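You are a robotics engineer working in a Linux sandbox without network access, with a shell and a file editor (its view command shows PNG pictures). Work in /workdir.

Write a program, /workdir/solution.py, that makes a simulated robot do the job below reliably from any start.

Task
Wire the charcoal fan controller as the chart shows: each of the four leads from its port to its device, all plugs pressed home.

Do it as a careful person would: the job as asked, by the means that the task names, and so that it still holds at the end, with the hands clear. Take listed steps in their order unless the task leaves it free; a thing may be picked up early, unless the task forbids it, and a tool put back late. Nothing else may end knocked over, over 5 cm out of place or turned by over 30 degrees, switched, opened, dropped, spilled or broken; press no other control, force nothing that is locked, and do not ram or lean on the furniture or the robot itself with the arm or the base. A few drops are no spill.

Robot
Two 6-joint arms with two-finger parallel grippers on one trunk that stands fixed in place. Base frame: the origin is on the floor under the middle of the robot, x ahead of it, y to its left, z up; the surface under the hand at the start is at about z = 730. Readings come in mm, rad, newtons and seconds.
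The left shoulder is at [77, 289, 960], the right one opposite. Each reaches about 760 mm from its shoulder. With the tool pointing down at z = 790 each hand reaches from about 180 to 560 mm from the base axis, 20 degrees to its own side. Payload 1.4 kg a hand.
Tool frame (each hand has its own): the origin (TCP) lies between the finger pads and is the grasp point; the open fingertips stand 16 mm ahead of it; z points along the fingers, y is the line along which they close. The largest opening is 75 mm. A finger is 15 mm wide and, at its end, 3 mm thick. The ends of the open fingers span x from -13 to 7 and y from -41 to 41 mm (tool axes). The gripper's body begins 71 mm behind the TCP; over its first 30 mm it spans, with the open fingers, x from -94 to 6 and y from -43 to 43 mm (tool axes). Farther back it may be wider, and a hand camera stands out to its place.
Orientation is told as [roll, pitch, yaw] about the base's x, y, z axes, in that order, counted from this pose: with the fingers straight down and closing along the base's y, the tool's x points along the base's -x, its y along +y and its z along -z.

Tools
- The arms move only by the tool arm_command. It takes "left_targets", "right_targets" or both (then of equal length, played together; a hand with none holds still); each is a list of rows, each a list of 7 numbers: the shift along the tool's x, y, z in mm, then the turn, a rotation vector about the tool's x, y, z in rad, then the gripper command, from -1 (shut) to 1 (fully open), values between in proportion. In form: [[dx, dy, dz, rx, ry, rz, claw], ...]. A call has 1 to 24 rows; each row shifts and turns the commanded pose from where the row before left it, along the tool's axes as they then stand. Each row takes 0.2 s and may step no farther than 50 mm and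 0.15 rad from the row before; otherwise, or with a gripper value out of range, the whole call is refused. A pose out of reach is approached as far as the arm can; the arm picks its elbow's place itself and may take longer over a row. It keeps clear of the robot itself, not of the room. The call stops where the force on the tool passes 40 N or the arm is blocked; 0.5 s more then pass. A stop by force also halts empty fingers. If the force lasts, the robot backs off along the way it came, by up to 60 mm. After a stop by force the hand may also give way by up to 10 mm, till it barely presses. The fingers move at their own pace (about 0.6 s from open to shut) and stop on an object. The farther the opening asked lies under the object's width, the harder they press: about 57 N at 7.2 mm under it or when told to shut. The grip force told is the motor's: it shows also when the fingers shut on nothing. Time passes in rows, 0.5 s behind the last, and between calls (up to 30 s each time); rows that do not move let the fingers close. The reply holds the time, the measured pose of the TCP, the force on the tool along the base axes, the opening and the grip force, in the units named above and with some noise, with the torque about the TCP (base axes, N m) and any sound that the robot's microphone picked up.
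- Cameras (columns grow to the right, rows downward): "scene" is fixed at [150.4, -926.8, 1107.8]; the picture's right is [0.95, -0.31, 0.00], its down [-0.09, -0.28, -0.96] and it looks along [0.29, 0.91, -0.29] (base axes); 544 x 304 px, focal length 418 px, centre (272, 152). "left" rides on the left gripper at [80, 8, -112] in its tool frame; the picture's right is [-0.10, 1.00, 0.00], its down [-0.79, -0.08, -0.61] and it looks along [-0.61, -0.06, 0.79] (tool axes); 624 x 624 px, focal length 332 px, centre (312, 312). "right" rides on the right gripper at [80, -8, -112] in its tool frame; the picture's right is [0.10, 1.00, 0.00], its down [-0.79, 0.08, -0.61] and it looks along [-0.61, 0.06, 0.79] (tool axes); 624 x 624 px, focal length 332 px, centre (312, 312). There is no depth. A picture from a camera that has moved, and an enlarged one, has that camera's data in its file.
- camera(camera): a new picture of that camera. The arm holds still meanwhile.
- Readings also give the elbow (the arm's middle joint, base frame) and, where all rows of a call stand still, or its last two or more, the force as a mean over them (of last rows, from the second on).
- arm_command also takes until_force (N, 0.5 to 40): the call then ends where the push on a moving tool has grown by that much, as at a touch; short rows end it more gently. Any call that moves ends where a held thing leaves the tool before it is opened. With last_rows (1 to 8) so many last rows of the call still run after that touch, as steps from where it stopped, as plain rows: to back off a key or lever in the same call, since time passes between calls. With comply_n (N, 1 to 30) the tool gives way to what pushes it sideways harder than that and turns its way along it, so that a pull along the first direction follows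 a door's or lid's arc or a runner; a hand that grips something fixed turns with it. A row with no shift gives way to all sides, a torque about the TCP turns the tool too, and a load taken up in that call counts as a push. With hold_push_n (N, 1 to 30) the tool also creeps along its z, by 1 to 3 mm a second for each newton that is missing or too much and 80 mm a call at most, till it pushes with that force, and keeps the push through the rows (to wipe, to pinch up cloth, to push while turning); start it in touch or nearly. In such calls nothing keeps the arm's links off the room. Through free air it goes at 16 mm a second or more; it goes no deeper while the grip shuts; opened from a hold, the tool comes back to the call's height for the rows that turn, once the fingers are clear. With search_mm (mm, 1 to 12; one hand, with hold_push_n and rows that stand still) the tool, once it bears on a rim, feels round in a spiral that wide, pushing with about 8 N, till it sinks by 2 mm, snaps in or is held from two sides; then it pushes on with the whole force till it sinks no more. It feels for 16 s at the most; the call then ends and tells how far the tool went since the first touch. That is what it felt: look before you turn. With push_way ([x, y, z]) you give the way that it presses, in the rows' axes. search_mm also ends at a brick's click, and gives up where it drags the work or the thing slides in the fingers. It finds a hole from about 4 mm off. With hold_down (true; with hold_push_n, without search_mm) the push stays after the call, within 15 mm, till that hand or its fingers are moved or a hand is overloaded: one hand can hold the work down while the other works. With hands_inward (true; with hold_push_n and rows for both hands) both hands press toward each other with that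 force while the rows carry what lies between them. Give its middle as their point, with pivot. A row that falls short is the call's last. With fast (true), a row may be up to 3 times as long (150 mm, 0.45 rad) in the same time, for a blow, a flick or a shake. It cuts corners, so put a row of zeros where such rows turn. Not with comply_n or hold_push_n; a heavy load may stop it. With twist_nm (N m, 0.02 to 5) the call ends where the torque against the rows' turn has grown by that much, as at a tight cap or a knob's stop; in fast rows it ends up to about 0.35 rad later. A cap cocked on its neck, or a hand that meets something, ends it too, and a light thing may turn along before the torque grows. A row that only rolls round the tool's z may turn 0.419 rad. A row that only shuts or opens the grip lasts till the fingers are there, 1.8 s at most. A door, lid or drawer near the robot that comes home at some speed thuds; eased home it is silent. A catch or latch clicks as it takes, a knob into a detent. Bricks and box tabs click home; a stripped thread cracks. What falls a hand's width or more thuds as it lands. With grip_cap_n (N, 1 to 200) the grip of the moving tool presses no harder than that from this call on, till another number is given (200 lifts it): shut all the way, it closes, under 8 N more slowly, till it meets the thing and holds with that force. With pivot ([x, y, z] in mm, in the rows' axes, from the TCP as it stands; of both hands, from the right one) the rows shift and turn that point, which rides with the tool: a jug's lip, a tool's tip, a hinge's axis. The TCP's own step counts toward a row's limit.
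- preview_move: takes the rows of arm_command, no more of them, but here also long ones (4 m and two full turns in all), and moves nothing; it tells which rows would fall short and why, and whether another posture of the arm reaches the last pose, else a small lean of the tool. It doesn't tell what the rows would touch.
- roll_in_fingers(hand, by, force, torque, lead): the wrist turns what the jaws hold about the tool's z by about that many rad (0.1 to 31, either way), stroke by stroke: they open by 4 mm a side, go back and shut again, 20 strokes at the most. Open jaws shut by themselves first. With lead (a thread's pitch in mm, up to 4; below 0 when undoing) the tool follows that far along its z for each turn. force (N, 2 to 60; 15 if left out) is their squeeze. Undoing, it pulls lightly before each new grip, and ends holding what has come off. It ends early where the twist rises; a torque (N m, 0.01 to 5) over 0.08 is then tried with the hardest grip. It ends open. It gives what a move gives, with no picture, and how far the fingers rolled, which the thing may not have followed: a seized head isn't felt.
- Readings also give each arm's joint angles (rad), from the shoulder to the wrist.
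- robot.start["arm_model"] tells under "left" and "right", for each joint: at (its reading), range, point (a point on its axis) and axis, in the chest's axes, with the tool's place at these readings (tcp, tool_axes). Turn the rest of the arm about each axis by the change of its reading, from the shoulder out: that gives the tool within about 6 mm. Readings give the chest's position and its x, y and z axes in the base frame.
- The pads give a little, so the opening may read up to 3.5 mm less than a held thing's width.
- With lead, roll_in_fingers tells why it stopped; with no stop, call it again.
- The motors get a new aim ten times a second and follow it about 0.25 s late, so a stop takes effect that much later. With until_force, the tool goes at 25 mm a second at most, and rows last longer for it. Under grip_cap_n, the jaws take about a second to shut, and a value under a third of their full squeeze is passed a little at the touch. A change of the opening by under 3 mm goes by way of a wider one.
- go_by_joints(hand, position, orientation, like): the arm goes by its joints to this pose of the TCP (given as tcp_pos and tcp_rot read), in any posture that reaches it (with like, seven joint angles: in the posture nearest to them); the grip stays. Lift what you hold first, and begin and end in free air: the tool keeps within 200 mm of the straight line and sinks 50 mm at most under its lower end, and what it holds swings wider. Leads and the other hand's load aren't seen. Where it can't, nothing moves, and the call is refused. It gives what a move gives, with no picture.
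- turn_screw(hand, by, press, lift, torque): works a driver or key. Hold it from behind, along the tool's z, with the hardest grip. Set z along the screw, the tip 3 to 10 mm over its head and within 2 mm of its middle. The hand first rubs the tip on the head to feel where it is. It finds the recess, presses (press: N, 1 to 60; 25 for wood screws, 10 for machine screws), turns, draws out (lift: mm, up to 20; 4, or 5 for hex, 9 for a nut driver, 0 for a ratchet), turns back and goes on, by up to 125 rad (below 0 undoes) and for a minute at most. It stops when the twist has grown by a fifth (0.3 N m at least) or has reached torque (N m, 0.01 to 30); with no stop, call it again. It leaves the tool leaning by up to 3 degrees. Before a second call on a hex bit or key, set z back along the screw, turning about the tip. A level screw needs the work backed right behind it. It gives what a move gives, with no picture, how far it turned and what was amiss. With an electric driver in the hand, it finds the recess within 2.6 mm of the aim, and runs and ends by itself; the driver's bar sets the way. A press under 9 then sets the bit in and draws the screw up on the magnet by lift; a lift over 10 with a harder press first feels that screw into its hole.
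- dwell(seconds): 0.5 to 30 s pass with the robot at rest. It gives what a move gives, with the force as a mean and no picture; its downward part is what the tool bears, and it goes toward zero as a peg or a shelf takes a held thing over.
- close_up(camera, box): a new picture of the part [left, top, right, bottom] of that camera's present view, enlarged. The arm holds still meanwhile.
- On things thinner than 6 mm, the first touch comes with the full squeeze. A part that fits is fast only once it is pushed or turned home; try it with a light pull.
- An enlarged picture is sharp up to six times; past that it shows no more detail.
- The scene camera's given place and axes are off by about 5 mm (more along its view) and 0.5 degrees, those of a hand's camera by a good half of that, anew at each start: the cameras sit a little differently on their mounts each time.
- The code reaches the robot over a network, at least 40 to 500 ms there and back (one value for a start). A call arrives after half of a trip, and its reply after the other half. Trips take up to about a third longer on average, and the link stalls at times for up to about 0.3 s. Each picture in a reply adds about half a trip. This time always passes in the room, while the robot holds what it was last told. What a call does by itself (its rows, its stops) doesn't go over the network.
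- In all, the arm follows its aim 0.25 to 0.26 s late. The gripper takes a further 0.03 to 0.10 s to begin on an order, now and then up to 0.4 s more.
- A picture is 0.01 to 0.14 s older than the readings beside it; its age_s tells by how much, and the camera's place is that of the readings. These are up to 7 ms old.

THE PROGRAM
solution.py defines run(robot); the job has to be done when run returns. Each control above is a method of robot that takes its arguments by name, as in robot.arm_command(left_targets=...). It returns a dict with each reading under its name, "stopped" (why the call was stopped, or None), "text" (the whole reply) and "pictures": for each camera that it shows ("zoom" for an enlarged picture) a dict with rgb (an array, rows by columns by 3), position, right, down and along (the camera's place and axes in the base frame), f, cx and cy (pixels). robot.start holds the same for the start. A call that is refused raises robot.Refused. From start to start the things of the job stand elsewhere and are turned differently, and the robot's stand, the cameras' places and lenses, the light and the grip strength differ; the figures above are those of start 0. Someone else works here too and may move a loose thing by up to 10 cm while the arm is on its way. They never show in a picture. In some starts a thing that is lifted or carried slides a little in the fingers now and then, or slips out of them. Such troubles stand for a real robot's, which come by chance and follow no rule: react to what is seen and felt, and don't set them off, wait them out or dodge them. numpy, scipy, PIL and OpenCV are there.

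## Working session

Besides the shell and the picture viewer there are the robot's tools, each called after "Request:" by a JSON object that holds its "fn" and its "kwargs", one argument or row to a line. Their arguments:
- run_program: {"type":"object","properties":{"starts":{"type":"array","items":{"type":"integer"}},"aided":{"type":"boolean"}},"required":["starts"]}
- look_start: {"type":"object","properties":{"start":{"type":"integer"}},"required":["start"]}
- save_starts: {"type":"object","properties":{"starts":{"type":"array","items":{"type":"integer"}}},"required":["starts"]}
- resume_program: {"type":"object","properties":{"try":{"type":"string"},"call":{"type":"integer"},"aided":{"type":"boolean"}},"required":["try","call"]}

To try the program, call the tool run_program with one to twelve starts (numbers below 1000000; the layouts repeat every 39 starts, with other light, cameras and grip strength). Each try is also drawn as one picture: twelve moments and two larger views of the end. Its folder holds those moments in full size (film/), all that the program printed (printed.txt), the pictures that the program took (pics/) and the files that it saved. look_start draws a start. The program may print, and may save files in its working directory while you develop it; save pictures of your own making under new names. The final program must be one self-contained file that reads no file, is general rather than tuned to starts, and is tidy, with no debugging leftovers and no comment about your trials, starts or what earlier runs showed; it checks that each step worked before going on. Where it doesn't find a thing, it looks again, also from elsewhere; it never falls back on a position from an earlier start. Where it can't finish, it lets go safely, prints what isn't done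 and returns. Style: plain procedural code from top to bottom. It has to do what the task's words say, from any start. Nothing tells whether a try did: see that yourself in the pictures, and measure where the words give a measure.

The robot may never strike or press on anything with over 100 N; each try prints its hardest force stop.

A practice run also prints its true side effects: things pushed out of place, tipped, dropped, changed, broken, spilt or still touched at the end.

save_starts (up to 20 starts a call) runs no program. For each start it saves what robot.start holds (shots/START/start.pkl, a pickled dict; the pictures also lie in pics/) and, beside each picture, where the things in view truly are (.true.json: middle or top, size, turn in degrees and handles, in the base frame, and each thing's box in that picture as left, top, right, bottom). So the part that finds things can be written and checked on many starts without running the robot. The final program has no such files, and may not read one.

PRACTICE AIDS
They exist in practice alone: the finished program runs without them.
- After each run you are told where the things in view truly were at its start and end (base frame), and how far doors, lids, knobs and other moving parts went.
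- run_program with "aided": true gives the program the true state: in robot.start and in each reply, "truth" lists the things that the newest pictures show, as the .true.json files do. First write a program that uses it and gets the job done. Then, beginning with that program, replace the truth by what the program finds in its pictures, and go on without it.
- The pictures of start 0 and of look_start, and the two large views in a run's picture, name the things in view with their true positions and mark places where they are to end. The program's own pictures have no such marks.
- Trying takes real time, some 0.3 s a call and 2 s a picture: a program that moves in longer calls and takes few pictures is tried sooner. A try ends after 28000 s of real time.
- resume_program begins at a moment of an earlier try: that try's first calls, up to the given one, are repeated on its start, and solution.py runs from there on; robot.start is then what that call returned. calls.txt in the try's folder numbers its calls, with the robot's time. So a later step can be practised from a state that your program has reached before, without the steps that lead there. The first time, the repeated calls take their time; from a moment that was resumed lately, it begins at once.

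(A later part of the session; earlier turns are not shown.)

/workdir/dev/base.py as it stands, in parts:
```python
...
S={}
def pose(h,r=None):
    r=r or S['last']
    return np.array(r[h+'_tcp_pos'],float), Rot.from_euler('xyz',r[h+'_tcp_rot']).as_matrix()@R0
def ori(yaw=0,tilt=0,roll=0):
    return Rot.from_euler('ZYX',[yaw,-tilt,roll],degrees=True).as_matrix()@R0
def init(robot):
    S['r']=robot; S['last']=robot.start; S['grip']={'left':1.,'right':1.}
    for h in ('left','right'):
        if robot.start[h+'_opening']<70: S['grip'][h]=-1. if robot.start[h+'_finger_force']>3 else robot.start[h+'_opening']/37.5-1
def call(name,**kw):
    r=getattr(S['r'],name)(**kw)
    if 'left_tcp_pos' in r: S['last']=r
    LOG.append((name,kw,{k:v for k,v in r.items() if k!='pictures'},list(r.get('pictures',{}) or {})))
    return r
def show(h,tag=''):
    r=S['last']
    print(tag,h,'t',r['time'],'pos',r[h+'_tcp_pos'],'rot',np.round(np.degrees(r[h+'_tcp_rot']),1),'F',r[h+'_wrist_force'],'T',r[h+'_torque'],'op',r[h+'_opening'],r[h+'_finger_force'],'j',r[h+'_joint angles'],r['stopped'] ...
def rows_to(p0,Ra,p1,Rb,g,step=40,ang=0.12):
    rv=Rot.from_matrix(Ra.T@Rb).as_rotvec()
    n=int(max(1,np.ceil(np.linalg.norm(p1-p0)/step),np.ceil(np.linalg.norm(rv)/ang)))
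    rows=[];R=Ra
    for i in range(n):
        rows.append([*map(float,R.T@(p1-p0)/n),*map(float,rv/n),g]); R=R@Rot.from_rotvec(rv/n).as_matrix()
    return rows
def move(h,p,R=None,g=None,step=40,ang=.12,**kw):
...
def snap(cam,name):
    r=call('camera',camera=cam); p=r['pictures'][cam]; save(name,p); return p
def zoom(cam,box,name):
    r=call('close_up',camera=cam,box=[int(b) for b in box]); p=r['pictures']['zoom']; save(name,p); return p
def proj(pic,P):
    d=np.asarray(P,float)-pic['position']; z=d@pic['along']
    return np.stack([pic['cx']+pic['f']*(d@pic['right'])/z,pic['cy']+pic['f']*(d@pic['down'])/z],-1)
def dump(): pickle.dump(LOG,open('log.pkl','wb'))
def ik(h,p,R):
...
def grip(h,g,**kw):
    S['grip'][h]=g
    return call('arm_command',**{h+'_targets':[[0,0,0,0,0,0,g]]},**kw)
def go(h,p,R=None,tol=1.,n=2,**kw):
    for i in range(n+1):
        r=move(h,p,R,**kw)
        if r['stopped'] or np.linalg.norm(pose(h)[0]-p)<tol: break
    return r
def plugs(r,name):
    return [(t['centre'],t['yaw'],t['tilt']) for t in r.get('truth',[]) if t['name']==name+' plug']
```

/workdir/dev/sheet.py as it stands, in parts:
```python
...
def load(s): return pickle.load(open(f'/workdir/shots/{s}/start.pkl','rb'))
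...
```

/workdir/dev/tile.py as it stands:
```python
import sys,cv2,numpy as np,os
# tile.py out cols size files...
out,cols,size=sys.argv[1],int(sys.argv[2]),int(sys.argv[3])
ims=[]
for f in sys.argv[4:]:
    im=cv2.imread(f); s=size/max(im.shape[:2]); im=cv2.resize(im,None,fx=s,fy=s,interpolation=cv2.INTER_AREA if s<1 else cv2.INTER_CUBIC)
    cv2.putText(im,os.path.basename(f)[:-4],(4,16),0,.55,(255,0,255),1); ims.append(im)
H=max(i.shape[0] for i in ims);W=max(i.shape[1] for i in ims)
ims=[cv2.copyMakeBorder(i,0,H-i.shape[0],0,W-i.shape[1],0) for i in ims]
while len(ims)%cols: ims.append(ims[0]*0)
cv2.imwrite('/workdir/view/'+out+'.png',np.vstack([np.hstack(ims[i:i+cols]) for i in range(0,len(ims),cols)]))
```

View /workdir/view/t.png

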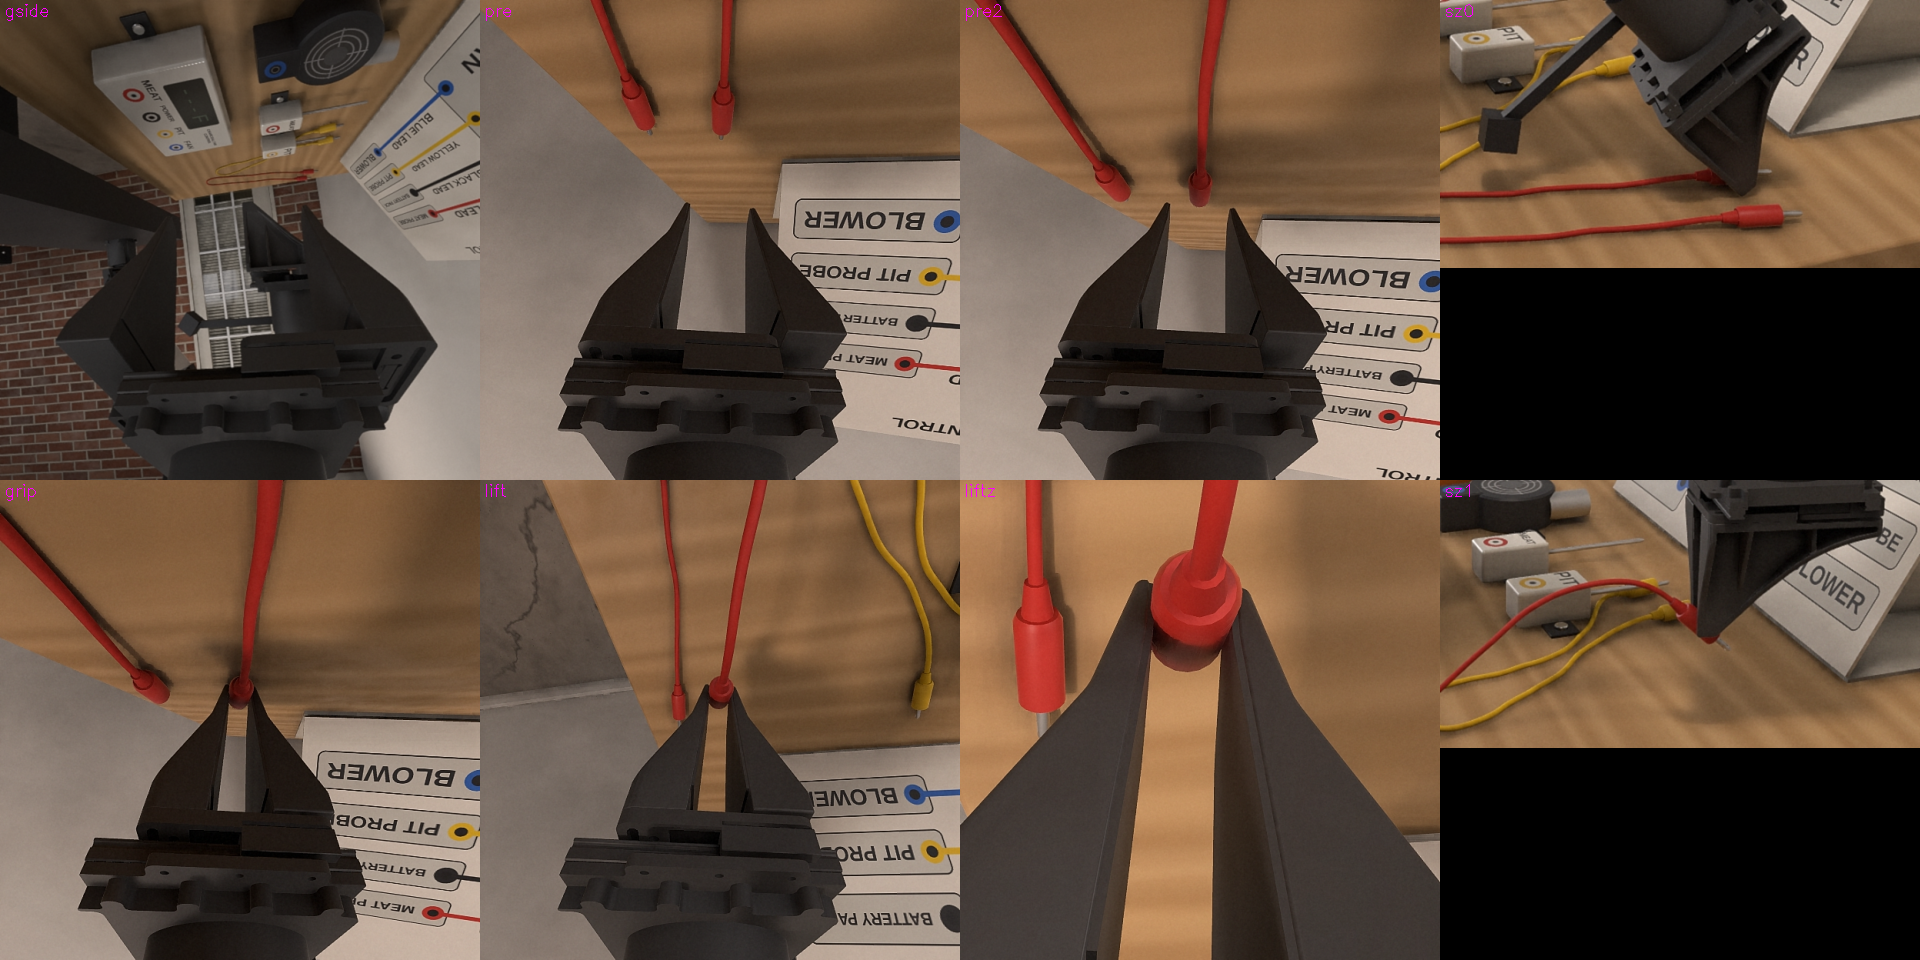

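```bash
cd /workdir; cat >> dev/base.py <<'E'
def sz(h,name,off=(-10,0,10),w=60):
    p=S['r'].start['pictures'].get('scene') if 'pictures' in S['r'].start else None
    if p is None or 'scene' not in S: S['scene']=snap('scene','scene')
    p=S['scene']; u=proj(p,pose(h)[0]+off); u=np.clip(u,[w,w*.7],[544-w,304-w*.7])
    zoom('scene',[u[0]-w,u[1]-w*.7,u[0]+w,u[1]+w*.7],name)
def inhand(h,col):
    p,R=pose(h); best=min(plugs(S['last'],col),key=lambda t:np.linalg.norm(np.array(t[0])-p))
    print('   plug',best,'in tool',np.round(R.T@(np.array(best[0])-p),1))
E
cat > dev/e3.py <<'E'
def run(robot):
    init(robot)
    h='right'
    R=ori(-13,-30)
    print(ik(h,[350,-390,770],R))
    go(h,[350,-390,790],R); show(h)
    grip(h,-1,grip_cap_n=6); show(h,'grip')
    sz(h,'a0'); inhand(h,'red')
    r=move(h,pose(h)[0]+[0,0,-40],R,until_force=3); show(h,'touch')
    sz(h,'a1'); inhand(h,'red')
    for i in range(5):
        move(h,pose(h)[0]+[5,0,0]); show(h)
        sz(h,f'b{i}'); inhand(h,'red')
    snap(h,'end')
    dump()
E
cat dev/base.py dev/e3.py > solution.py
```

```text
(no output)
```

Request:
{"fn": "resume_program", "kwargs": {
  "try": "004_start0",
  "call": 29,
  "aided": true
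}}

```text
start 0: the program ran to its end; ended at 40 s after 25 calls; force stops 0; side effects: fc red lead a is still touched; picture: runs/005_start0/film.png
truly, at the start (base frame, mm): red lead middle [381.0, -383.0, 732.0]; red plug middle [531.0, -392.0, 736.0], turned -103.0 degrees; red plug middle [520.0, -439.0, 736.0], turned -103.0 degrees; black lead middle [347.0, 397.0, 732.0]; black plug middle [498.0, 410.0, 736.0], turned -117.0 degrees; black plug middle [476.0, 367.0, 736.0], turned -117.0 degrees; yellow lead middle [408.0, -264.0, 732.0]; yellow plug middle [532.0, -176.0, 736.0], turned -82.0 degrees; yellow plug middle [538.0, -224.0, 736.0], turned -82.0 degrees; blue lead middle [380.0, 288.0, 732.0]; blue plug middle [524.0, 323.0, 736.0], turned -86.0 degrees; blue plug middle [527.0, 275.0, 736.0], turned -86.0 degrees; wiring chart middle [702.0, -148.0, 863.0], turned -92.0 degrees
truly, at the end (base frame, mm): red lead middle [331.0, -424.0, 764.0]; red plug middle [365.0, -394.0, 755.0], turned -98.0 degrees; red plug middle [516.0, -455.0, 736.0], turned 78.0 degrees; black lead middle [347.0, 397.0, 732.0]; black plug middle [498.0, 410.0, 736.0], turned -117.0 degrees; black plug middle [476.0, 367.0, 736.0], turned -117.0 degrees; yellow lead middle [408.0, -264.0, 732.0]; yellow plug middle [532.0, -176.0, 736.0], turned -82.0 degrees; yellow plug middle [538.0, -224.0, 736.0], turned -82.0 degrees; blue lead middle [380.0, 288.0, 732.0]; blue plug middle [524.0, 323.0, 736.0], turned -86.0 degrees; blue plug middle [527.0, 275.0, 736.0], turned -86.0 degrees; wiring chart middle [702.0, -148.0, 863.0], turned -92.0 degrees
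{'az': np.float64(-0.2797820121191601), 'q2': np.float64(1.0486502934387825), 'q3': np.float64(1.3295784859691269), 'q4': np.float64(1.2863569528899483), 'q5': np.float64(-0.026435356481668032), 'q6': np.float64(0.045814074429895574), 'D': np.float64(441.6403556037178)}
 right t 30.8 pos [346.6, -389.2, 788.9] rot [  0.   30.8 -12.8] F [-0.3, -0.5, -0.2] T [0.01, -0.01, -0.02] op 11.0 13.7 j [-0.279, 1.009, 0.0, 1.335, 1.335, 1.599, -0.047] 
grip right t 32.1 pos [346.3, -390.0, 788.8] rot [  0.1  30.9 -12.8] F [-1.6, 0.4, 0.1] T [0.01, -0.01, 0.0] op 11.4 6.7 j [-0.283, 1.009, 0.0, 1.335, 1.337, 1.599, -0.049] 
   plug ([339.0, -389.0, 775.0], -98.0, 18) in tool [-0.8 -0.7 15.6]
touch right t 34.5 pos [348.6, -390.6, 767.0] rot [  0.1  30.1 -12.8] F [1.3, 0.5, 1.1] T [0.05, 0.0, 0.02] op 11.4 6.9 j [-0.283, 1.052, 0.0, 1.337, 1.278, 1.599, -0.051] stopped in row 1 (right hand): the force on the tool changed by as much as was asked; the commanded pose now lies on the row's line, as far along as the tool got
   plug ([342.0, -390.0, 754.0], -98.0, 20) in tool [-0.8 -0.9 14.5]
 right t 35.5 pos [352.7, -391.5, 768.9] rot [  0.   29.9 -12.8] F [-3.2, 1.3, 0.3] T [0.0, -0.04, 0.02] op 11.4 6.8 j [-0.279, 1.061, 0.0, 1.307, 1.293, 1.6, -0.049] 
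   plug ([346.0, -391.0, 756.0], -98.0, 20) in tool [-0.7 -1.  14.5]
 right t 36.6 pos [358.4, -392.3, 768.2] rot [  0.   29.8 -12.7] F [-2.9, 0.9, 0.8] T [0.02, -0.02, 0.01] op 11.4 6.8 j [-0.278, 1.08, 0.0, 1.269, 1.311, 1.599, -0.049] 
   plug ([352.0, -392.0, 755.0], -98.0, 20) in tool [-1.1 -1.1 14.6]
 right t 37.7 pos [362.7, -393.2, 768.4] rot [ -0.1  29.8 -12.8] F [-3.4, 1.2, 0.3] T [0.02, -0.05, 0.03] op 11.4 6.5 j [-0.278, 1.098, 0.0, 1.232, 1.332, 1.599, -0.047] 
   plug ([356.0, -393.0, 755.0], -98.0, 20) in tool [-1.  -1.3 14.9]
 right t 38.7 pos [367.2, -393.9, 768.0] rot [ -0.1  29.7 -12.8] F [-2.2, 1.4, 1.4] T [0.01, -0.07, 0.07] op 11.4 6.8 j [-0.276, 1.115, 0.0, 1.197, 1.347, 1.599, -0.045] 
   plug ([360.0, -394.0, 755.0], -98.0, 21) in tool [-0.4 -1.7 14.8]
 right t 39.8 pos [372.3, -393.7, 767.8] rot [ -0.2  29.8 -12.8] F [-3.6, 0.4, 1.0] T [-0.03, -0.04, 0.03] op 11.4 7.2 j [-0.271, 1.136, 0.0, 1.155, 1.37, 1.599, -0.042] 
   plug ([365.0, -394.0, 755.0], -98.0, 20) in tool [-0.2 -1.9 14.6]
```

```bash
cd /workdir; cat > dev/e3.py <<'E'
def run(robot):
    init(robot)
    h='right'
    R=ori(-13,-30)
    go(h,[350,-390,790],R); show(h)
    grip(h,-1,grip_cap_n=6); show(h,'grip')
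    r=move(h,pose(h)[0]+[0,0,-40],R,until_force=3); show(h,'touch')
    sz(h,'a1'); inhand(h,'red')
    for i in range(6):
        Rn=pose(h)[1]
        r=move(h,pose(h)[0]+[5,-1,0],hold_push_n=3,push_way=list(Rn.T@[0,0,-1.])); show(h); print(r['text'].split('\n')[-1])
        sz(h,f'b{i}'); inhand(h,'red')
    snap(h,'end')
    dump()
E
cat dev/base.py dev/e3.py > solution.py
```

```text
(no output)
```

Request:
{"fn": "resume_program", "kwargs": {
  "try": "004_start0",
  "call": 29,
  "aided": true
}}

```text
start 0: the program ran to its end; ended at 41 s after 26 calls; force stops 0; side effects: fc red lead a is still touched; picture: runs/006_start0/film.png
truly, at the start (base frame, mm): red lead middle [381.0, -383.0, 732.0]; red plug middle [531.0, -392.0, 736.0], turned -103.0 degrees; red plug middle [520.0, -439.0, 736.0], turned -103.0 degrees; black lead middle [347.0, 397.0, 732.0]; black plug middle [498.0, 410.0, 736.0], turned -117.0 degrees; black plug middle [476.0, 367.0, 736.0], turned -117.0 degrees; yellow lead middle [408.0, -264.0, 732.0]; yellow plug middle [532.0, -176.0, 736.0], turned -82.0 degrees; yellow plug middle [538.0, -224.0, 736.0], turned -82.0 degrees; blue lead middle [380.0, 288.0, 732.0]; blue plug middle [524.0, 323.0, 736.0], turned -86.0 degrees; blue plug middle [527.0, 275.0, 736.0], turned -86.0 degrees; wiring chart middle [702.0, -148.0, 863.0], turned -92.0 degrees
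truly, at the end (base frame, mm): red lead middle [331.0, -425.0, 764.0]; red plug middle [363.0, -396.0, 754.0], turned -97.0 degrees; red plug middle [516.0, -456.0, 736.0], turned 78.0 degrees; black lead middle [347.0, 397.0, 732.0]; black plug middle [498.0, 410.0, 736.0], turned -117.0 degrees; black plug middle [476.0, 367.0, 736.0], turned -117.0 degrees; yellow lead middle [408.0, -264.0, 732.0]; yellow plug middle [532.0, -176.0, 736.0], turned -82.0 degrees; blue lead middle [380.0, 288.0, 732.0]; blue plug middle [524.0, 323.0, 736.0], turned -86.0 degrees; blue plug middle [527.0, 275.0, 736.0], turned -86.0 degrees; wiring chart middle [702.0, -148.0, 863.0], turned -92.0 degrees
12.8] F [-0.3, -0.5, -0.2] T [0.01, -0.01, -0.02] op 11.0 13.7 j [-0.279, 1.009, 0.0, 1.335, 1.335, 1.599, -0.047] 
grip right t 32.1 pos [346.3, -390.0, 788.8] rot [  0.1  30.9 -12.8] F [-1.6, 0.4, 0.1] T [0.01, -0.01, 0.0] op 11.4 6.7 j [-0.283, 1.009, 0.0, 1.335, 1.337, 1.599, -0.049] 
touch right t 34.1 pos [348.5, -390.6, 766.9] rot [  0.1  30.1 -12.8] F [1.3, 0.5, 1.1] T [0.05, 0.0, 0.02] op 11.4 6.9 j [-0.283, 1.052, 0.0, 1.337, 1.278, 1.599, -0.051] stopped in row 1 (right hand): the force on the tool changed by as much as was asked; the commanded pose now lies on the row's line, as far along as the tool got
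   plug ([342.0, -390.0, 754.0], -98.0, 20) in tool [-0.9 -0.9 14.4]
 right t 35.2 pos [352.5, -391.1, 767.1] rot [ -0.1  29.7 -12.7] F [-5.3, 1.8, 1.0] T [0.02, -0.07, 0.02] op 11.4 6.8 j [-0.279, 1.059, 0.0, 1.316, 1.285, 1.6, -0.049] 
chest axes: [[1.0, 0.0, 0.0], [0.0, 1.0, 0.0], [0.0, 0.0, 1.0]]
   plug ([346.0, -391.0, 754.0], -98.0, 21) in tool [-1.  -1.3 14.5]
 right t 36.3 pos [356.6, -393.2, 766.8] rot [  0.   30.1 -12.9] F [-2.7, 1.1, 0.9] T [0.03, 0.01, -0.01] op 11.4 6.8 j [-0.281, 1.086, 0.0, 1.271, 1.311, 1.6, -0.049] 
chest axes: [[1.0, 0.0, 0.0], [0.0, 1.0, 0.0], [0.0, 0.0, 1.0]]
   plug ([350.0, -392.0, 754.0], -98.0, 20) in tool [-0.6 -0.3 14.4]
 right t 37.4 pos [359.0, -393.7, 766.8] rot [  0.   30.8 -12.8] F [-3.4, 1.5, 0.6] T [0.04, 0.01, 0.01] op 11.4 6.5 j [-0.281, 1.107, 0.0, 1.234, 1.337, 1.6, -0.049] 
chest axes: [[1.0, 0.0, 0.0], [0.0, 1.0, 0.0], [0.0, 0.0, 1.0]]
   plug ([352.0, -393.0, 754.0], -98.0, 19) in tool [-0.6 -0.9 14.6]
 right t 38.5 pos [362.6, -394.4, 766.9] rot [  0.1  31.3 -12.7] F [-2.6, 1.7, 2.3] T [0.03, -0.04, 0.05] op 11.4 6.8 j [-0.279, 1.131, 0.0, 1.19, 1.367, 1.6, -0.049] 
chest axes: [[1.0, 0.0, 0.0], [0.0, 1.0, 0.0], [0.0, 0.0, 1.0]]
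   plug ([356.0, -394.0, 754.0], -98.0, 19) in tool [-1.1 -1.1 14.4]
 right t 39.5 pos [367.3, -395.6, 766.9] rot [  0.1  31.6 -12.7] F [-3.7, 0.6, 1.7] T [0.0, 0.03, 0.02] op 11.4 7.2 j [-0.279, 1.155, 0.0, 1.141, 1.395, 1.6, -0.049] 
chest axes: [[1.0, 0.0, 0.0], [0.0, 1.0, 0.0], [0.0, 0.0, 1.0]]
   plug ([360.0, -395.0, 754.0], -97.0, 19) in tool [-0.6 -1.1 14.8]
 right t 40.6 pos [370.4, -396.3, 766.7] rot [  0.1  32.1 -12.7] F [-4.6, 0.8, 2.1] T [0.05, 0.03, 0.02] op 11.4 6.8 j [-0.279, 1.182, 0.0, 1.094, 1.424, 1.6, -0.049] 
chest axes: [[1.0, 0.0, 0.0], [0.0, 1.0, 0.0], [0.0, 0.0, 1.0]]
   plug ([363.0, -396.0, 754.0], -97.0, 18) in tool [-0.6 -1.4 14.6]
```

```bash
cd /workdir; cat > dev/tri0.py <<'E'
import pickle,numpy as np
d=pickle.load(open('/workdir/shots/0/start.pkl','rb'))['pictures']
def ray(p,u):
    v=p['along']+p['right']*(u[0]-p['cx'])/p['f']+p['down']*(u[1]-p['cy'])/p['f']; return p['position'],v/np.linalg.norm(v)
def tri(rs):
    A=sum(np.eye(3)-np.outer(v,v) for o,v in rs); b=sum((np.eye(3)-np.outer(v,v))@o for o,v in rs); P=np.linalg.solve(A,b)
    return P.round(1),[round(np.linalg.norm(np.cross(P-o,v)),1) for o,v in rs]
for n,l,r in [('FAN',(97,173),(443,72)),('PIT',(139,166),(497,77)),('POWER',(181,158),(551,81)),('MEAT',(225,150),(605,85)),('blower',(263,291),(510,257)),('meat',(161,301),(386,246)),('pit',(92,309),(298,240)),('batt',(368,281),(622,268)),('bolt',(0,0),(0,0))][:-1]:
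    print(n,tri([ray(d['left'],l),ray(d['right'],r)]))
def hit(p,u,z):
    o,v=ray(p,u); return (o+v*(z-o[2])/v[2]).round(1)
for u in [(418,22),(389,183),(575,196)]: print(hit(d['right'],u,762))
for u in [(58,143),(252,105),(277,230),(122,250),(329,249),(398,241),(341,345)]: print(hit(d['left'],u,762))
E
python3 dev/tri0.py
```

```text
FAN (array([284.1, -85.4, 773.5]), [np.float64(13.7), np.float64(13.7)])
PIT (array([282.4, -45.7, 775.1]), [np.float64(13.1), np.float64(13.1)])
POWER (array([280. ,  -6.8, 777.9]), [np.float64(12.4), np.float64(12.4)])
MEAT (array([277.8,  31.8, 780.8]), [np.float64(11.8), np.float64(11.8)])
blower (array([420.9,  35.5, 773.1]), [np.float64(9.8), np.float64(9.8)])
meat (array([430.7, -88.6, 758.1]), [np.float64(12.2), np.float64(12.2)])
pit (array([ 437.2, -180.4,  751.9]), [np.float64(13.5), np.float64(13.5)])
batt (array([414.7, 146.1, 783.3]), [np.float64(7.7), np.float64(7.7)])
[ 244.9 -111.9  762. ]
[ 354.3 -105.6  762. ]
[348.8  69.1 762. ]
[ 273.4 -111.9  762. ]
[263.   58.6 762. ]
[369.3  60.8 762. ]
[ 375.4 -103.1  762. ]
[394.9 110.5 762. ]
[392.7 180.2 762. ]
[531.3 116.1 762. ]
```

```bash
cd /workdir; cat > dev/e4.py <<'E'
def run(robot):
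    init(robot)
    h='right'
    go('left',[330,350,930],ori(-10,0))
    go(h,[400,-250,830],ori(45,0)); show(h)
    go(h,[335,-85,810],ori(90,0)); show(h)
    snap(h,'w0')
    r=move(h,pose(h)[0]+[0,0,-50],until_force=2); show(h,'touch')
    sz(h,'a1'); inhand(h,'red')
    go(h,[335,-85,810]);
    go(h,[335,-150,810]);
    snap(h,'w1')
    grip(h,-1,grip_cap_n=5); show(h,'grip')
    go(h,[335,-150,778],ori(90,0)); show(h)
    sz(h,'a2'); inhand(h,'red')
    for i in range(7):
        move(h,[335,-136+6*i,778],ori(90,0)); show(h)
        sz(h,f'b{i}'); inhand(h,'red')
    snap(h,'end')
    dump()
E
cat dev/base.py dev/e4.py > solution.py
```

```text
(no output)
```

Request:
{"fn": "resume_program", "kwargs": {
  "try": "004_start0",
  "call": 29,
  "aided": true
}}

```text
start 0: the program ran to its end; ended at 56 s after 46 calls; force stops 0; side effects: fc red lead a is still touched; picture: runs/007_start0/film.png
truly, at the start (base frame, mm): red lead middle [381.0, -383.0, 732.0]; red plug middle [531.0, -392.0, 736.0], turned -103.0 degrees; red plug middle [520.0, -439.0, 736.0], turned -103.0 degrees; black lead middle [347.0, 397.0, 732.0]; black plug middle [498.0, 410.0, 736.0], turned -117.0 degrees; black plug middle [476.0, 367.0, 736.0], turned -117.0 degrees; yellow lead middle [408.0, -264.0, 732.0]; yellow plug middle [532.0, -176.0, 736.0], turned -82.0 degrees; yellow plug middle [538.0, -224.0, 736.0], turned -82.0 degrees; blue lead middle [380.0, 288.0, 732.0]; blue plug middle [524.0, 323.0, 736.0], turned -86.0 degrees; blue plug middle [527.0, 275.0, 736.0], turned -86.0 degrees; wiring chart middle [702.0, -148.0, 863.0], turned -92.0 degrees
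truly, at the end (base frame, mm): red lead middle [344.0, -311.0, 759.0]; red plug middle [335.0, -126.0, 770.0], turned 12.0 degrees; red plug middle [520.0, -440.0, 736.0], turned -115.0 degrees; black lead middle [347.0, 397.0, 732.0]; black plug middle [498.0, 410.0, 736.0], turned -117.0 degrees; black plug middle [476.0, 367.0, 736.0], turned -117.0 degrees; yellow lead middle [408.0, -264.0, 732.0]; yellow plug middle [532.0, -176.0, 736.0], turned -82.0 degrees; yellow plug middle [538.0, -224.0, 736.0], turned -82.0 degrees; blue lead middle [380.0, 288.0, 732.0]; blue plug middle [524.0, 323.0, 736.0], turned -86.0 degrees; blue plug middle [527.0, 275.0, 736.0], turned -86.0 degrees; wiring chart middle [702.0, -148.0, 863.0], turned -92.0 degrees; table caddy middle [392.0, 705.0, 761.0], turned -90.0 degrees
3.6 j [0.759, 0.571, 0.0, 1.789, 0.784, 1.576, -0.815] 
touch right t 38.8 pos [339.1, -79.8, 794.6] rot [-0.7 -0.3 90.3] F [0.0, 0.4, 0.3] T [-0.02, 0.05, -0.02] op 11.0 12.7 j [0.761, 0.614, 0.0, 1.789, 0.728, 1.576, -0.815] stopped in row 2 (right hand): the force on the tool changed by as much as was asked; the commanded pose now lies on the row's line, as far along as the tool got
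   plug ([339.0, -81.0, 784.0], 2.0, 46) in tool [ 1.3  0.2 10.6]
grip right t 45.5 pos [334.2, -150.5, 809.0] rot [ 0.5  0.8 90.6] F [0.1, 0.6, -0.9] T [0.01, -0.01, -0.01] op 11.4 7.0 j [0.618, 0.452, 0.0, 1.99, 0.716, 1.578, -0.963] 
 right t 47.8 pos [333.1, -151.4, 775.4] rot [ 0.4  0.2 90.2] F [-0.3, -0.1, 0.3] T [0.02, -0.02, 0.06] op 11.4 7.1 j [0.614, 0.525, 0.0, 2.042, 0.583, 1.571, -0.96] 
   plug ([333.0, -153.0, 766.0], 2.0, 46) in tool [1.6 0.  9.4]
 right t 48.9 pos [337.0, -136.3, 779.4] rot [-0.1 -0.1 89.8] F [0.8, 0.0, 0.2] T [-0.01, -0.02, 0.03] op 11.4 7.0 j [0.642, 0.541, 0.0, 1.99, 0.607, 1.569, -0.923] 
   plug ([338.0, -139.0, 769.0], 1.0, 46) in tool [ 2.7 -1.  10.4]
 right t 50.0 pos [332.7, -131.2, 777.6] rot [ 0.2  0.  89.8] F [-0.2, -0.4, 0.2] T [-0.03, -0.02, 0.02] op 11.4 6.7 j [0.661, 0.548, 0.0, 1.988, 0.607, 1.569, -0.906] 
   plug ([333.0, -134.0, 767.0], 2.0, 46) in tool [ 2.8 -0.4 10.6]
 right t 51.0 pos [333.0, -129.9, 777.8] rot [ 0.7  1.  89.6] F [-1.8, -3.7, -0.5] T [0.03, 0.0, 0.03] op 11.4 6.2 j [0.668, 0.567, 0.0, 1.96, 0.635, 1.578, -0.897] 
   plug ([334.0, -133.0, 768.0], 1.0, 45) in tool [ 2.9 -1.1  9.8]
 right t 52.2 pos [332.4, -127.5, 778.3] rot [ 0.4  2.1 90. ] F [-0.5, -5.6, -0.6] T [-0.03, -0.02, 0.01] op 11.4 6.7 j [0.682, 0.576, 0.0, 1.948, 0.648, 1.595, -0.887] 
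   plug ([334.0, -132.0, 768.0], 2.0, 42) in tool [ 4.1 -1.7 10.4]
 right t 53.2 pos [333.2, -120.1, 779.2] rot [ 0.2  2.1 90. ] F [-2.5, -6.4, 0.0] T [-0.09, -0.04, 0.07] op 11.4 7.3 j [0.698, 0.586, 0.0, 1.922, 0.658, 1.597, -0.871] 
   plug ([335.0, -126.0, 769.0], 12.0, 24) in tool [ 5.5 -1.8 10.4]
 right t 54.3 pos [333.3, -119.2, 779.3] rot [ 0.7  2.4 89.6] F [0.7, -7.2, -0.1] T [-0.04, 0.0, 0.08] op 11.4 7.3 j [0.7, 0.597, 0.0, 1.906, 0.675, 1.595, -0.864] 
   plug ([335.0, -126.0, 769.0], 12.0, 23) in tool [ 6.3 -1.9 10.6]
 right t 55.4 pos [332.8, -117.9, 779.4] rot [ 0.5  3.6 89.4] F [0.7, -11.2, 0.8] T [-0.06, 0.06, 0.03] op 11.4 7.3 j [0.71, 0.607, 0.0, 1.89, 0.691, 1.613, -0.848] 
   plug ([335.0, -126.0, 770.0], 12.0, 22) in tool [ 7.5 -2.4  9.9]
```

```bash
cd /workdir/runs/007_start0; python3 ../../dev/tile.py t 4 480 w0.png w1.png a1.png a2.png b2.png b4.png b6.png end.png
```

```text
(no output)
```

View /workdir/view/t.png

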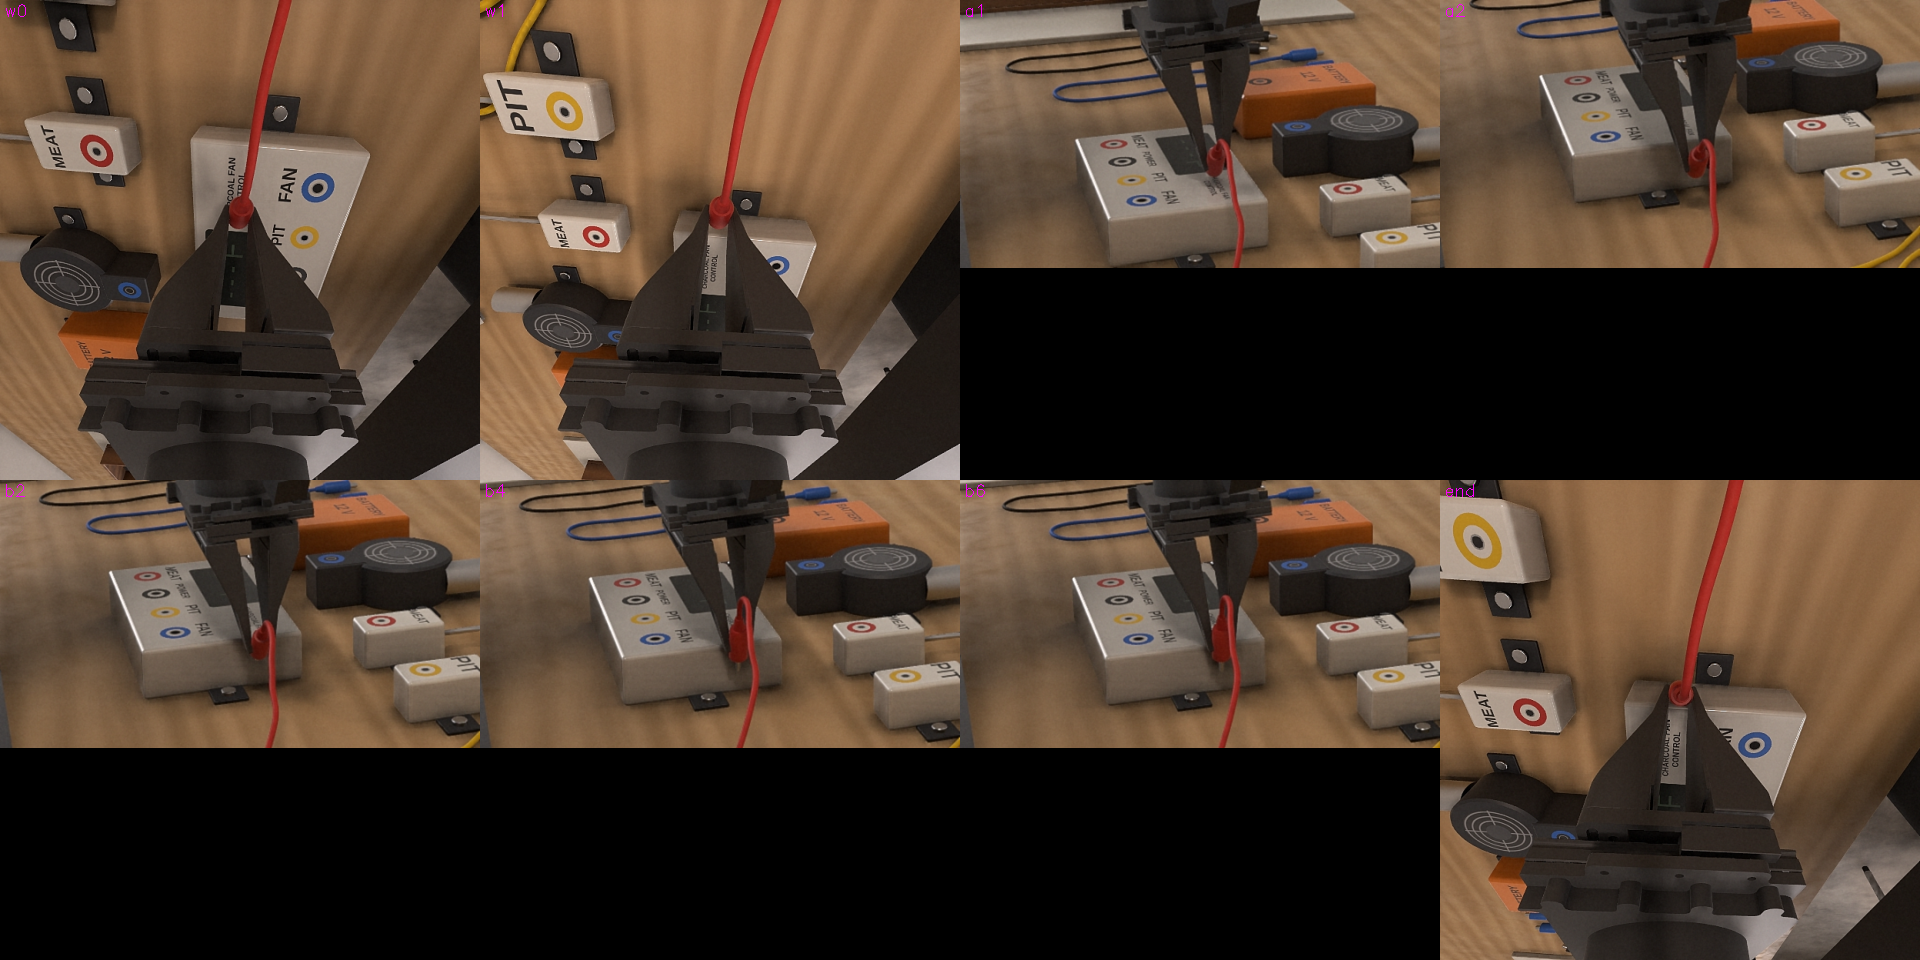

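```bash
cd /workdir; cat > dev/e5.py <<'E'
def run(robot):
    init(robot)
    h='right'
    go(h,[330,-450,900],ori(-18,0),g=-1); show(h)
    p=snap('scene','scene'); u=proj(p,pose(h)[0]+[0,0,0]); print(u)
    zoom('scene',[u[0]-45,u[1]-30,u[0]+45,u[1]+20],'tip')
    zoom('scene',[u[0]-110,u[1]-140,u[0]+110,u[1]+20],'all')
    zoom(h,[260,230,364,334],'own')
    grip(h,-0.68)
    zoom(h,[260,230,364,334],'own12')
    dump()
E
cat dev/base.py dev/e5.py > solution.py
```

```text
(no output)
```

Request:
{"fn": "run_program", "kwargs": {
  "starts": [0]
}}

```text
start 0: the program ran to its end; ended at 5 s after 8 calls; force stops 0; side effects: none; picture: runs/008_start0/film.png
truly, at the start (base frame, mm): red lead middle [381.0, -383.0, 732.0]; red plug middle [531.0, -392.0, 736.0], turned -103.0 degrees; red plug middle [520.0, -439.0, 736.0], turned -103.0 degrees; black lead middle [347.0, 397.0, 732.0]; black plug middle [498.0, 410.0, 736.0], turned -117.0 degrees; black plug middle [476.0, 367.0, 736.0], turned -117.0 degrees; yellow lead middle [408.0, -264.0, 732.0]; yellow plug middle [532.0, -176.0, 736.0], turned -82.0 degrees; yellow plug middle [538.0, -224.0, 736.0], turned -82.0 degrees; blue lead middle [380.0, 288.0, 732.0]; blue plug middle [524.0, 323.0, 736.0], turned -86.0 degrees; blue plug middle [527.0, 275.0, 736.0], turned -86.0 degrees; wiring chart middle [702.0, -148.0, 863.0], turned -92.0 degrees
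truly, at the end (base frame, mm): red lead middle [381.0, -383.0, 732.0]; red plug middle [531.0, -392.0, 736.0], turned -103.0 degrees; red plug middle [520.0, -439.0, 736.0], turned -103.0 degrees; black lead middle [347.0, 397.0, 732.0]; black plug middle [498.0, 410.0, 736.0], turned -117.0 degrees; black plug middle [476.0, 367.0, 736.0], turned -117.0 degrees; yellow lead middle [408.0, -264.0, 732.0]; yellow plug middle [532.0, -176.0, 736.0], turned -82.0 degrees; yellow plug middle [538.0, -224.0, 736.0], turned -82.0 degrees; blue lead middle [380.0, 288.0, 732.0]; blue plug middle [524.0, 323.0, 736.0], turned -86.0 degrees; blue plug middle [527.0, 275.0, 736.0], turned -86.0 degrees
 right t 2.8 pos [330.0, -450.5, 900.1] rot [ -0.2   0.1 -18.2] F [-0.3, -0.3, 0.6] T [-0.01, 0.01, -0.02] op 0.0 43.8 j [-0.483, 0.347, 0.0, 1.737, 1.059, 1.576, -0.166] 
[290.45703263 190.87384748]
```

```bash
cd /workdir/runs/008_start0; python3 ../../dev/tile.py t 2 700 tip.png all.png own.png own12.png; python3 -c "
import pickle,numpy as np,sys
sys.path.insert(0,'/workdir/dev')
from base import *
p,r=pickle.load(open('tip.pkl','rb')); print(p['rgb'].shape,p['f'],np.linalg.norm(p['position']-r['right_tcp_pos']))
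P,R=pose('right',r)
for q in [(0,0,0),(7,0,16),(-13,0,16),(7,0,-20)]: print(q,proj(p,P+R@q)*700/max(p['rgb'].shape))
"
```

```text
(304, 544, 3) 2524.3 549.779173850738
(0, 0, 0) [353.56266039 241.24759321]
(7, 0, 16) [310.94209403 328.84840893]
(-13, 0, 16) [428.76872571 329.30537429]
(7, 0, -20) [313.3048491  129.30069575]
```

View /workdir/view/t.png

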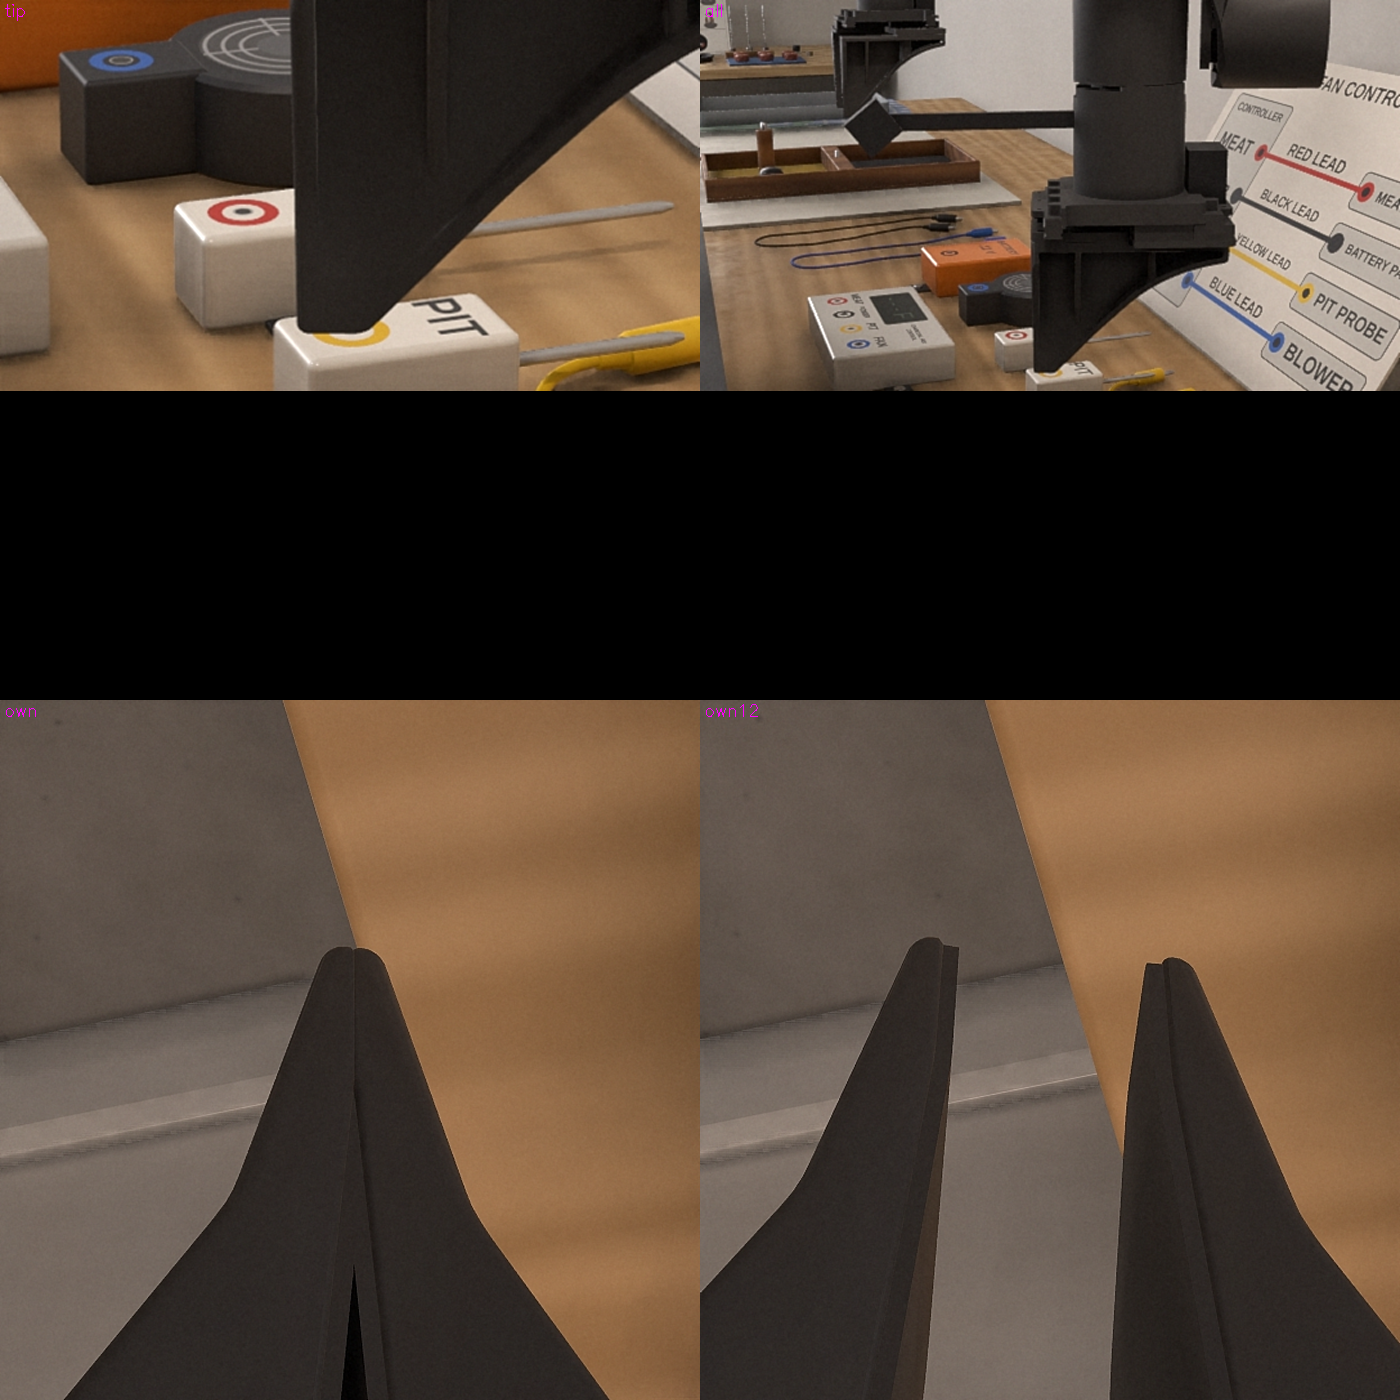

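```bash
cd /workdir; cat >> dev/base.py <<'E'
CMD={}
def cmd(h):
    if h not in CMD: CMD[h]=pose(h)
    return CMD[h]
def move(h,p,R=None,g=None,step=40,ang=.12,**kw):
    p0,Ra=cmd(h); p=np.array(p,float)
    if R is None: R=Ra
    if g is not None: S['grip'][h]=g
    rows=rows_to(p0,Ra,p,R,S['grip'][h],step,ang)
    for i in range(0,len(rows),24):
        r=call('arm_command',**{h+'_targets':rows[i:i+24]},**kw)
        if r['stopped']: break
    CMD[h]=(p,R)
    if r['stopped'] or 'hold_push_n' in kw:
        d=(p-p0)/(np.linalg.norm(p-p0)+1e-9); CMD[h]=(p0+d*((pose(h)[0]-p0)@d),R) if 'hold_push_n' not in kw else (pose(h)[0],R)
    return r
def go(h,p,R=None,tol=.7,n=4,v=False,**kw):
    p=np.array(p,float)
    if R is None: R=cmd(h)[1]
    r=move(h,p,R,**kw)
    for i in range(n):
        pm,Rm=pose(h); e=p-pm
        if v: print('    e',e.round(1),np.degrees(Rot.from_matrix(R@Rm.T).as_rotvec()).round(1))
        if r['stopped'] or np.linalg.norm(e)<tol: break
        r=move(h,cmd(h)[0]+e,cmd(h)[1])
    return r
E
cat > dev/e6.py <<'E'
def run(robot):
    init(robot)
    go('left',[330,350,930],ori(-10,0),n=0)
    h='right'
    c=np.array([531,-392,736.]); a=np.array([np.cos(np.radians(-13)),np.sin(np.radians(-13)),0])
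    R=ori(-13,22)
    rear=c-13*a
    def tcp(G,R,gx=1,gz=11): return G-R@np.array([gx,0,gz])
    go(h,tcp(rear+[2,1,40],R),R,g=-0.1,n=0); show(h)
    go(h,tcp(rear+[2,1,8],R),R,v=True); show(h)
    r=move(h,cmd(h)[0]+[0,0,-20],R,until_force=4); show(h,'touch')
    grip(h,-1,grip_cap_n=10); show(h,'grip')
    sz(h,'a0',w=45); inhand(h,'red')
    go(h,pose(h)[0]+[-20,0,60],R,n=0)
    zoom(h,[260,230,364,334],'own0');inhand(h,'red')
    go(h,[340,-200,810],ori(90,-10),n=0); show(h)
    grip(h,-1,grip_cap_n=5)
    L=38; top=765; wall=-112
    def at(psi,tilt,drop=11):
        R=ori(90,tilt); s=np.radians(psi)
        return tcp(np.array([338,wall-1.75-L*np.sin(s),top-drop+L*np.cos(s)]),R),R
    p,R=at(58,-10); go(h,p+[0,-8,0],R,v=True); show(h)
    sz(h,'a1',w=45); inhand(h,'red')
    for i,(psi,tilt) in enumerate([(58,-10),(45,-10),(30,-8),(20,-2),(10,5),(0,10),(-5,10)]):
        move(h,*at(psi,tilt)); show(h)
        zoom(h,[240,210,384,354],f'b{i}'); inhand(h,'red')
    move(h,cmd(h)[0]+[0,-15,10])
    go(h,[338,-150,830],ori(0,10),n=0)
    sz(h,'a2',w=45); inhand(h,'red')
    zoom(h,[240,210,384,354],f'end')
    dump()
E
cat dev/base.py dev/e6.py > solution.py
```

```text
(no output)
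```

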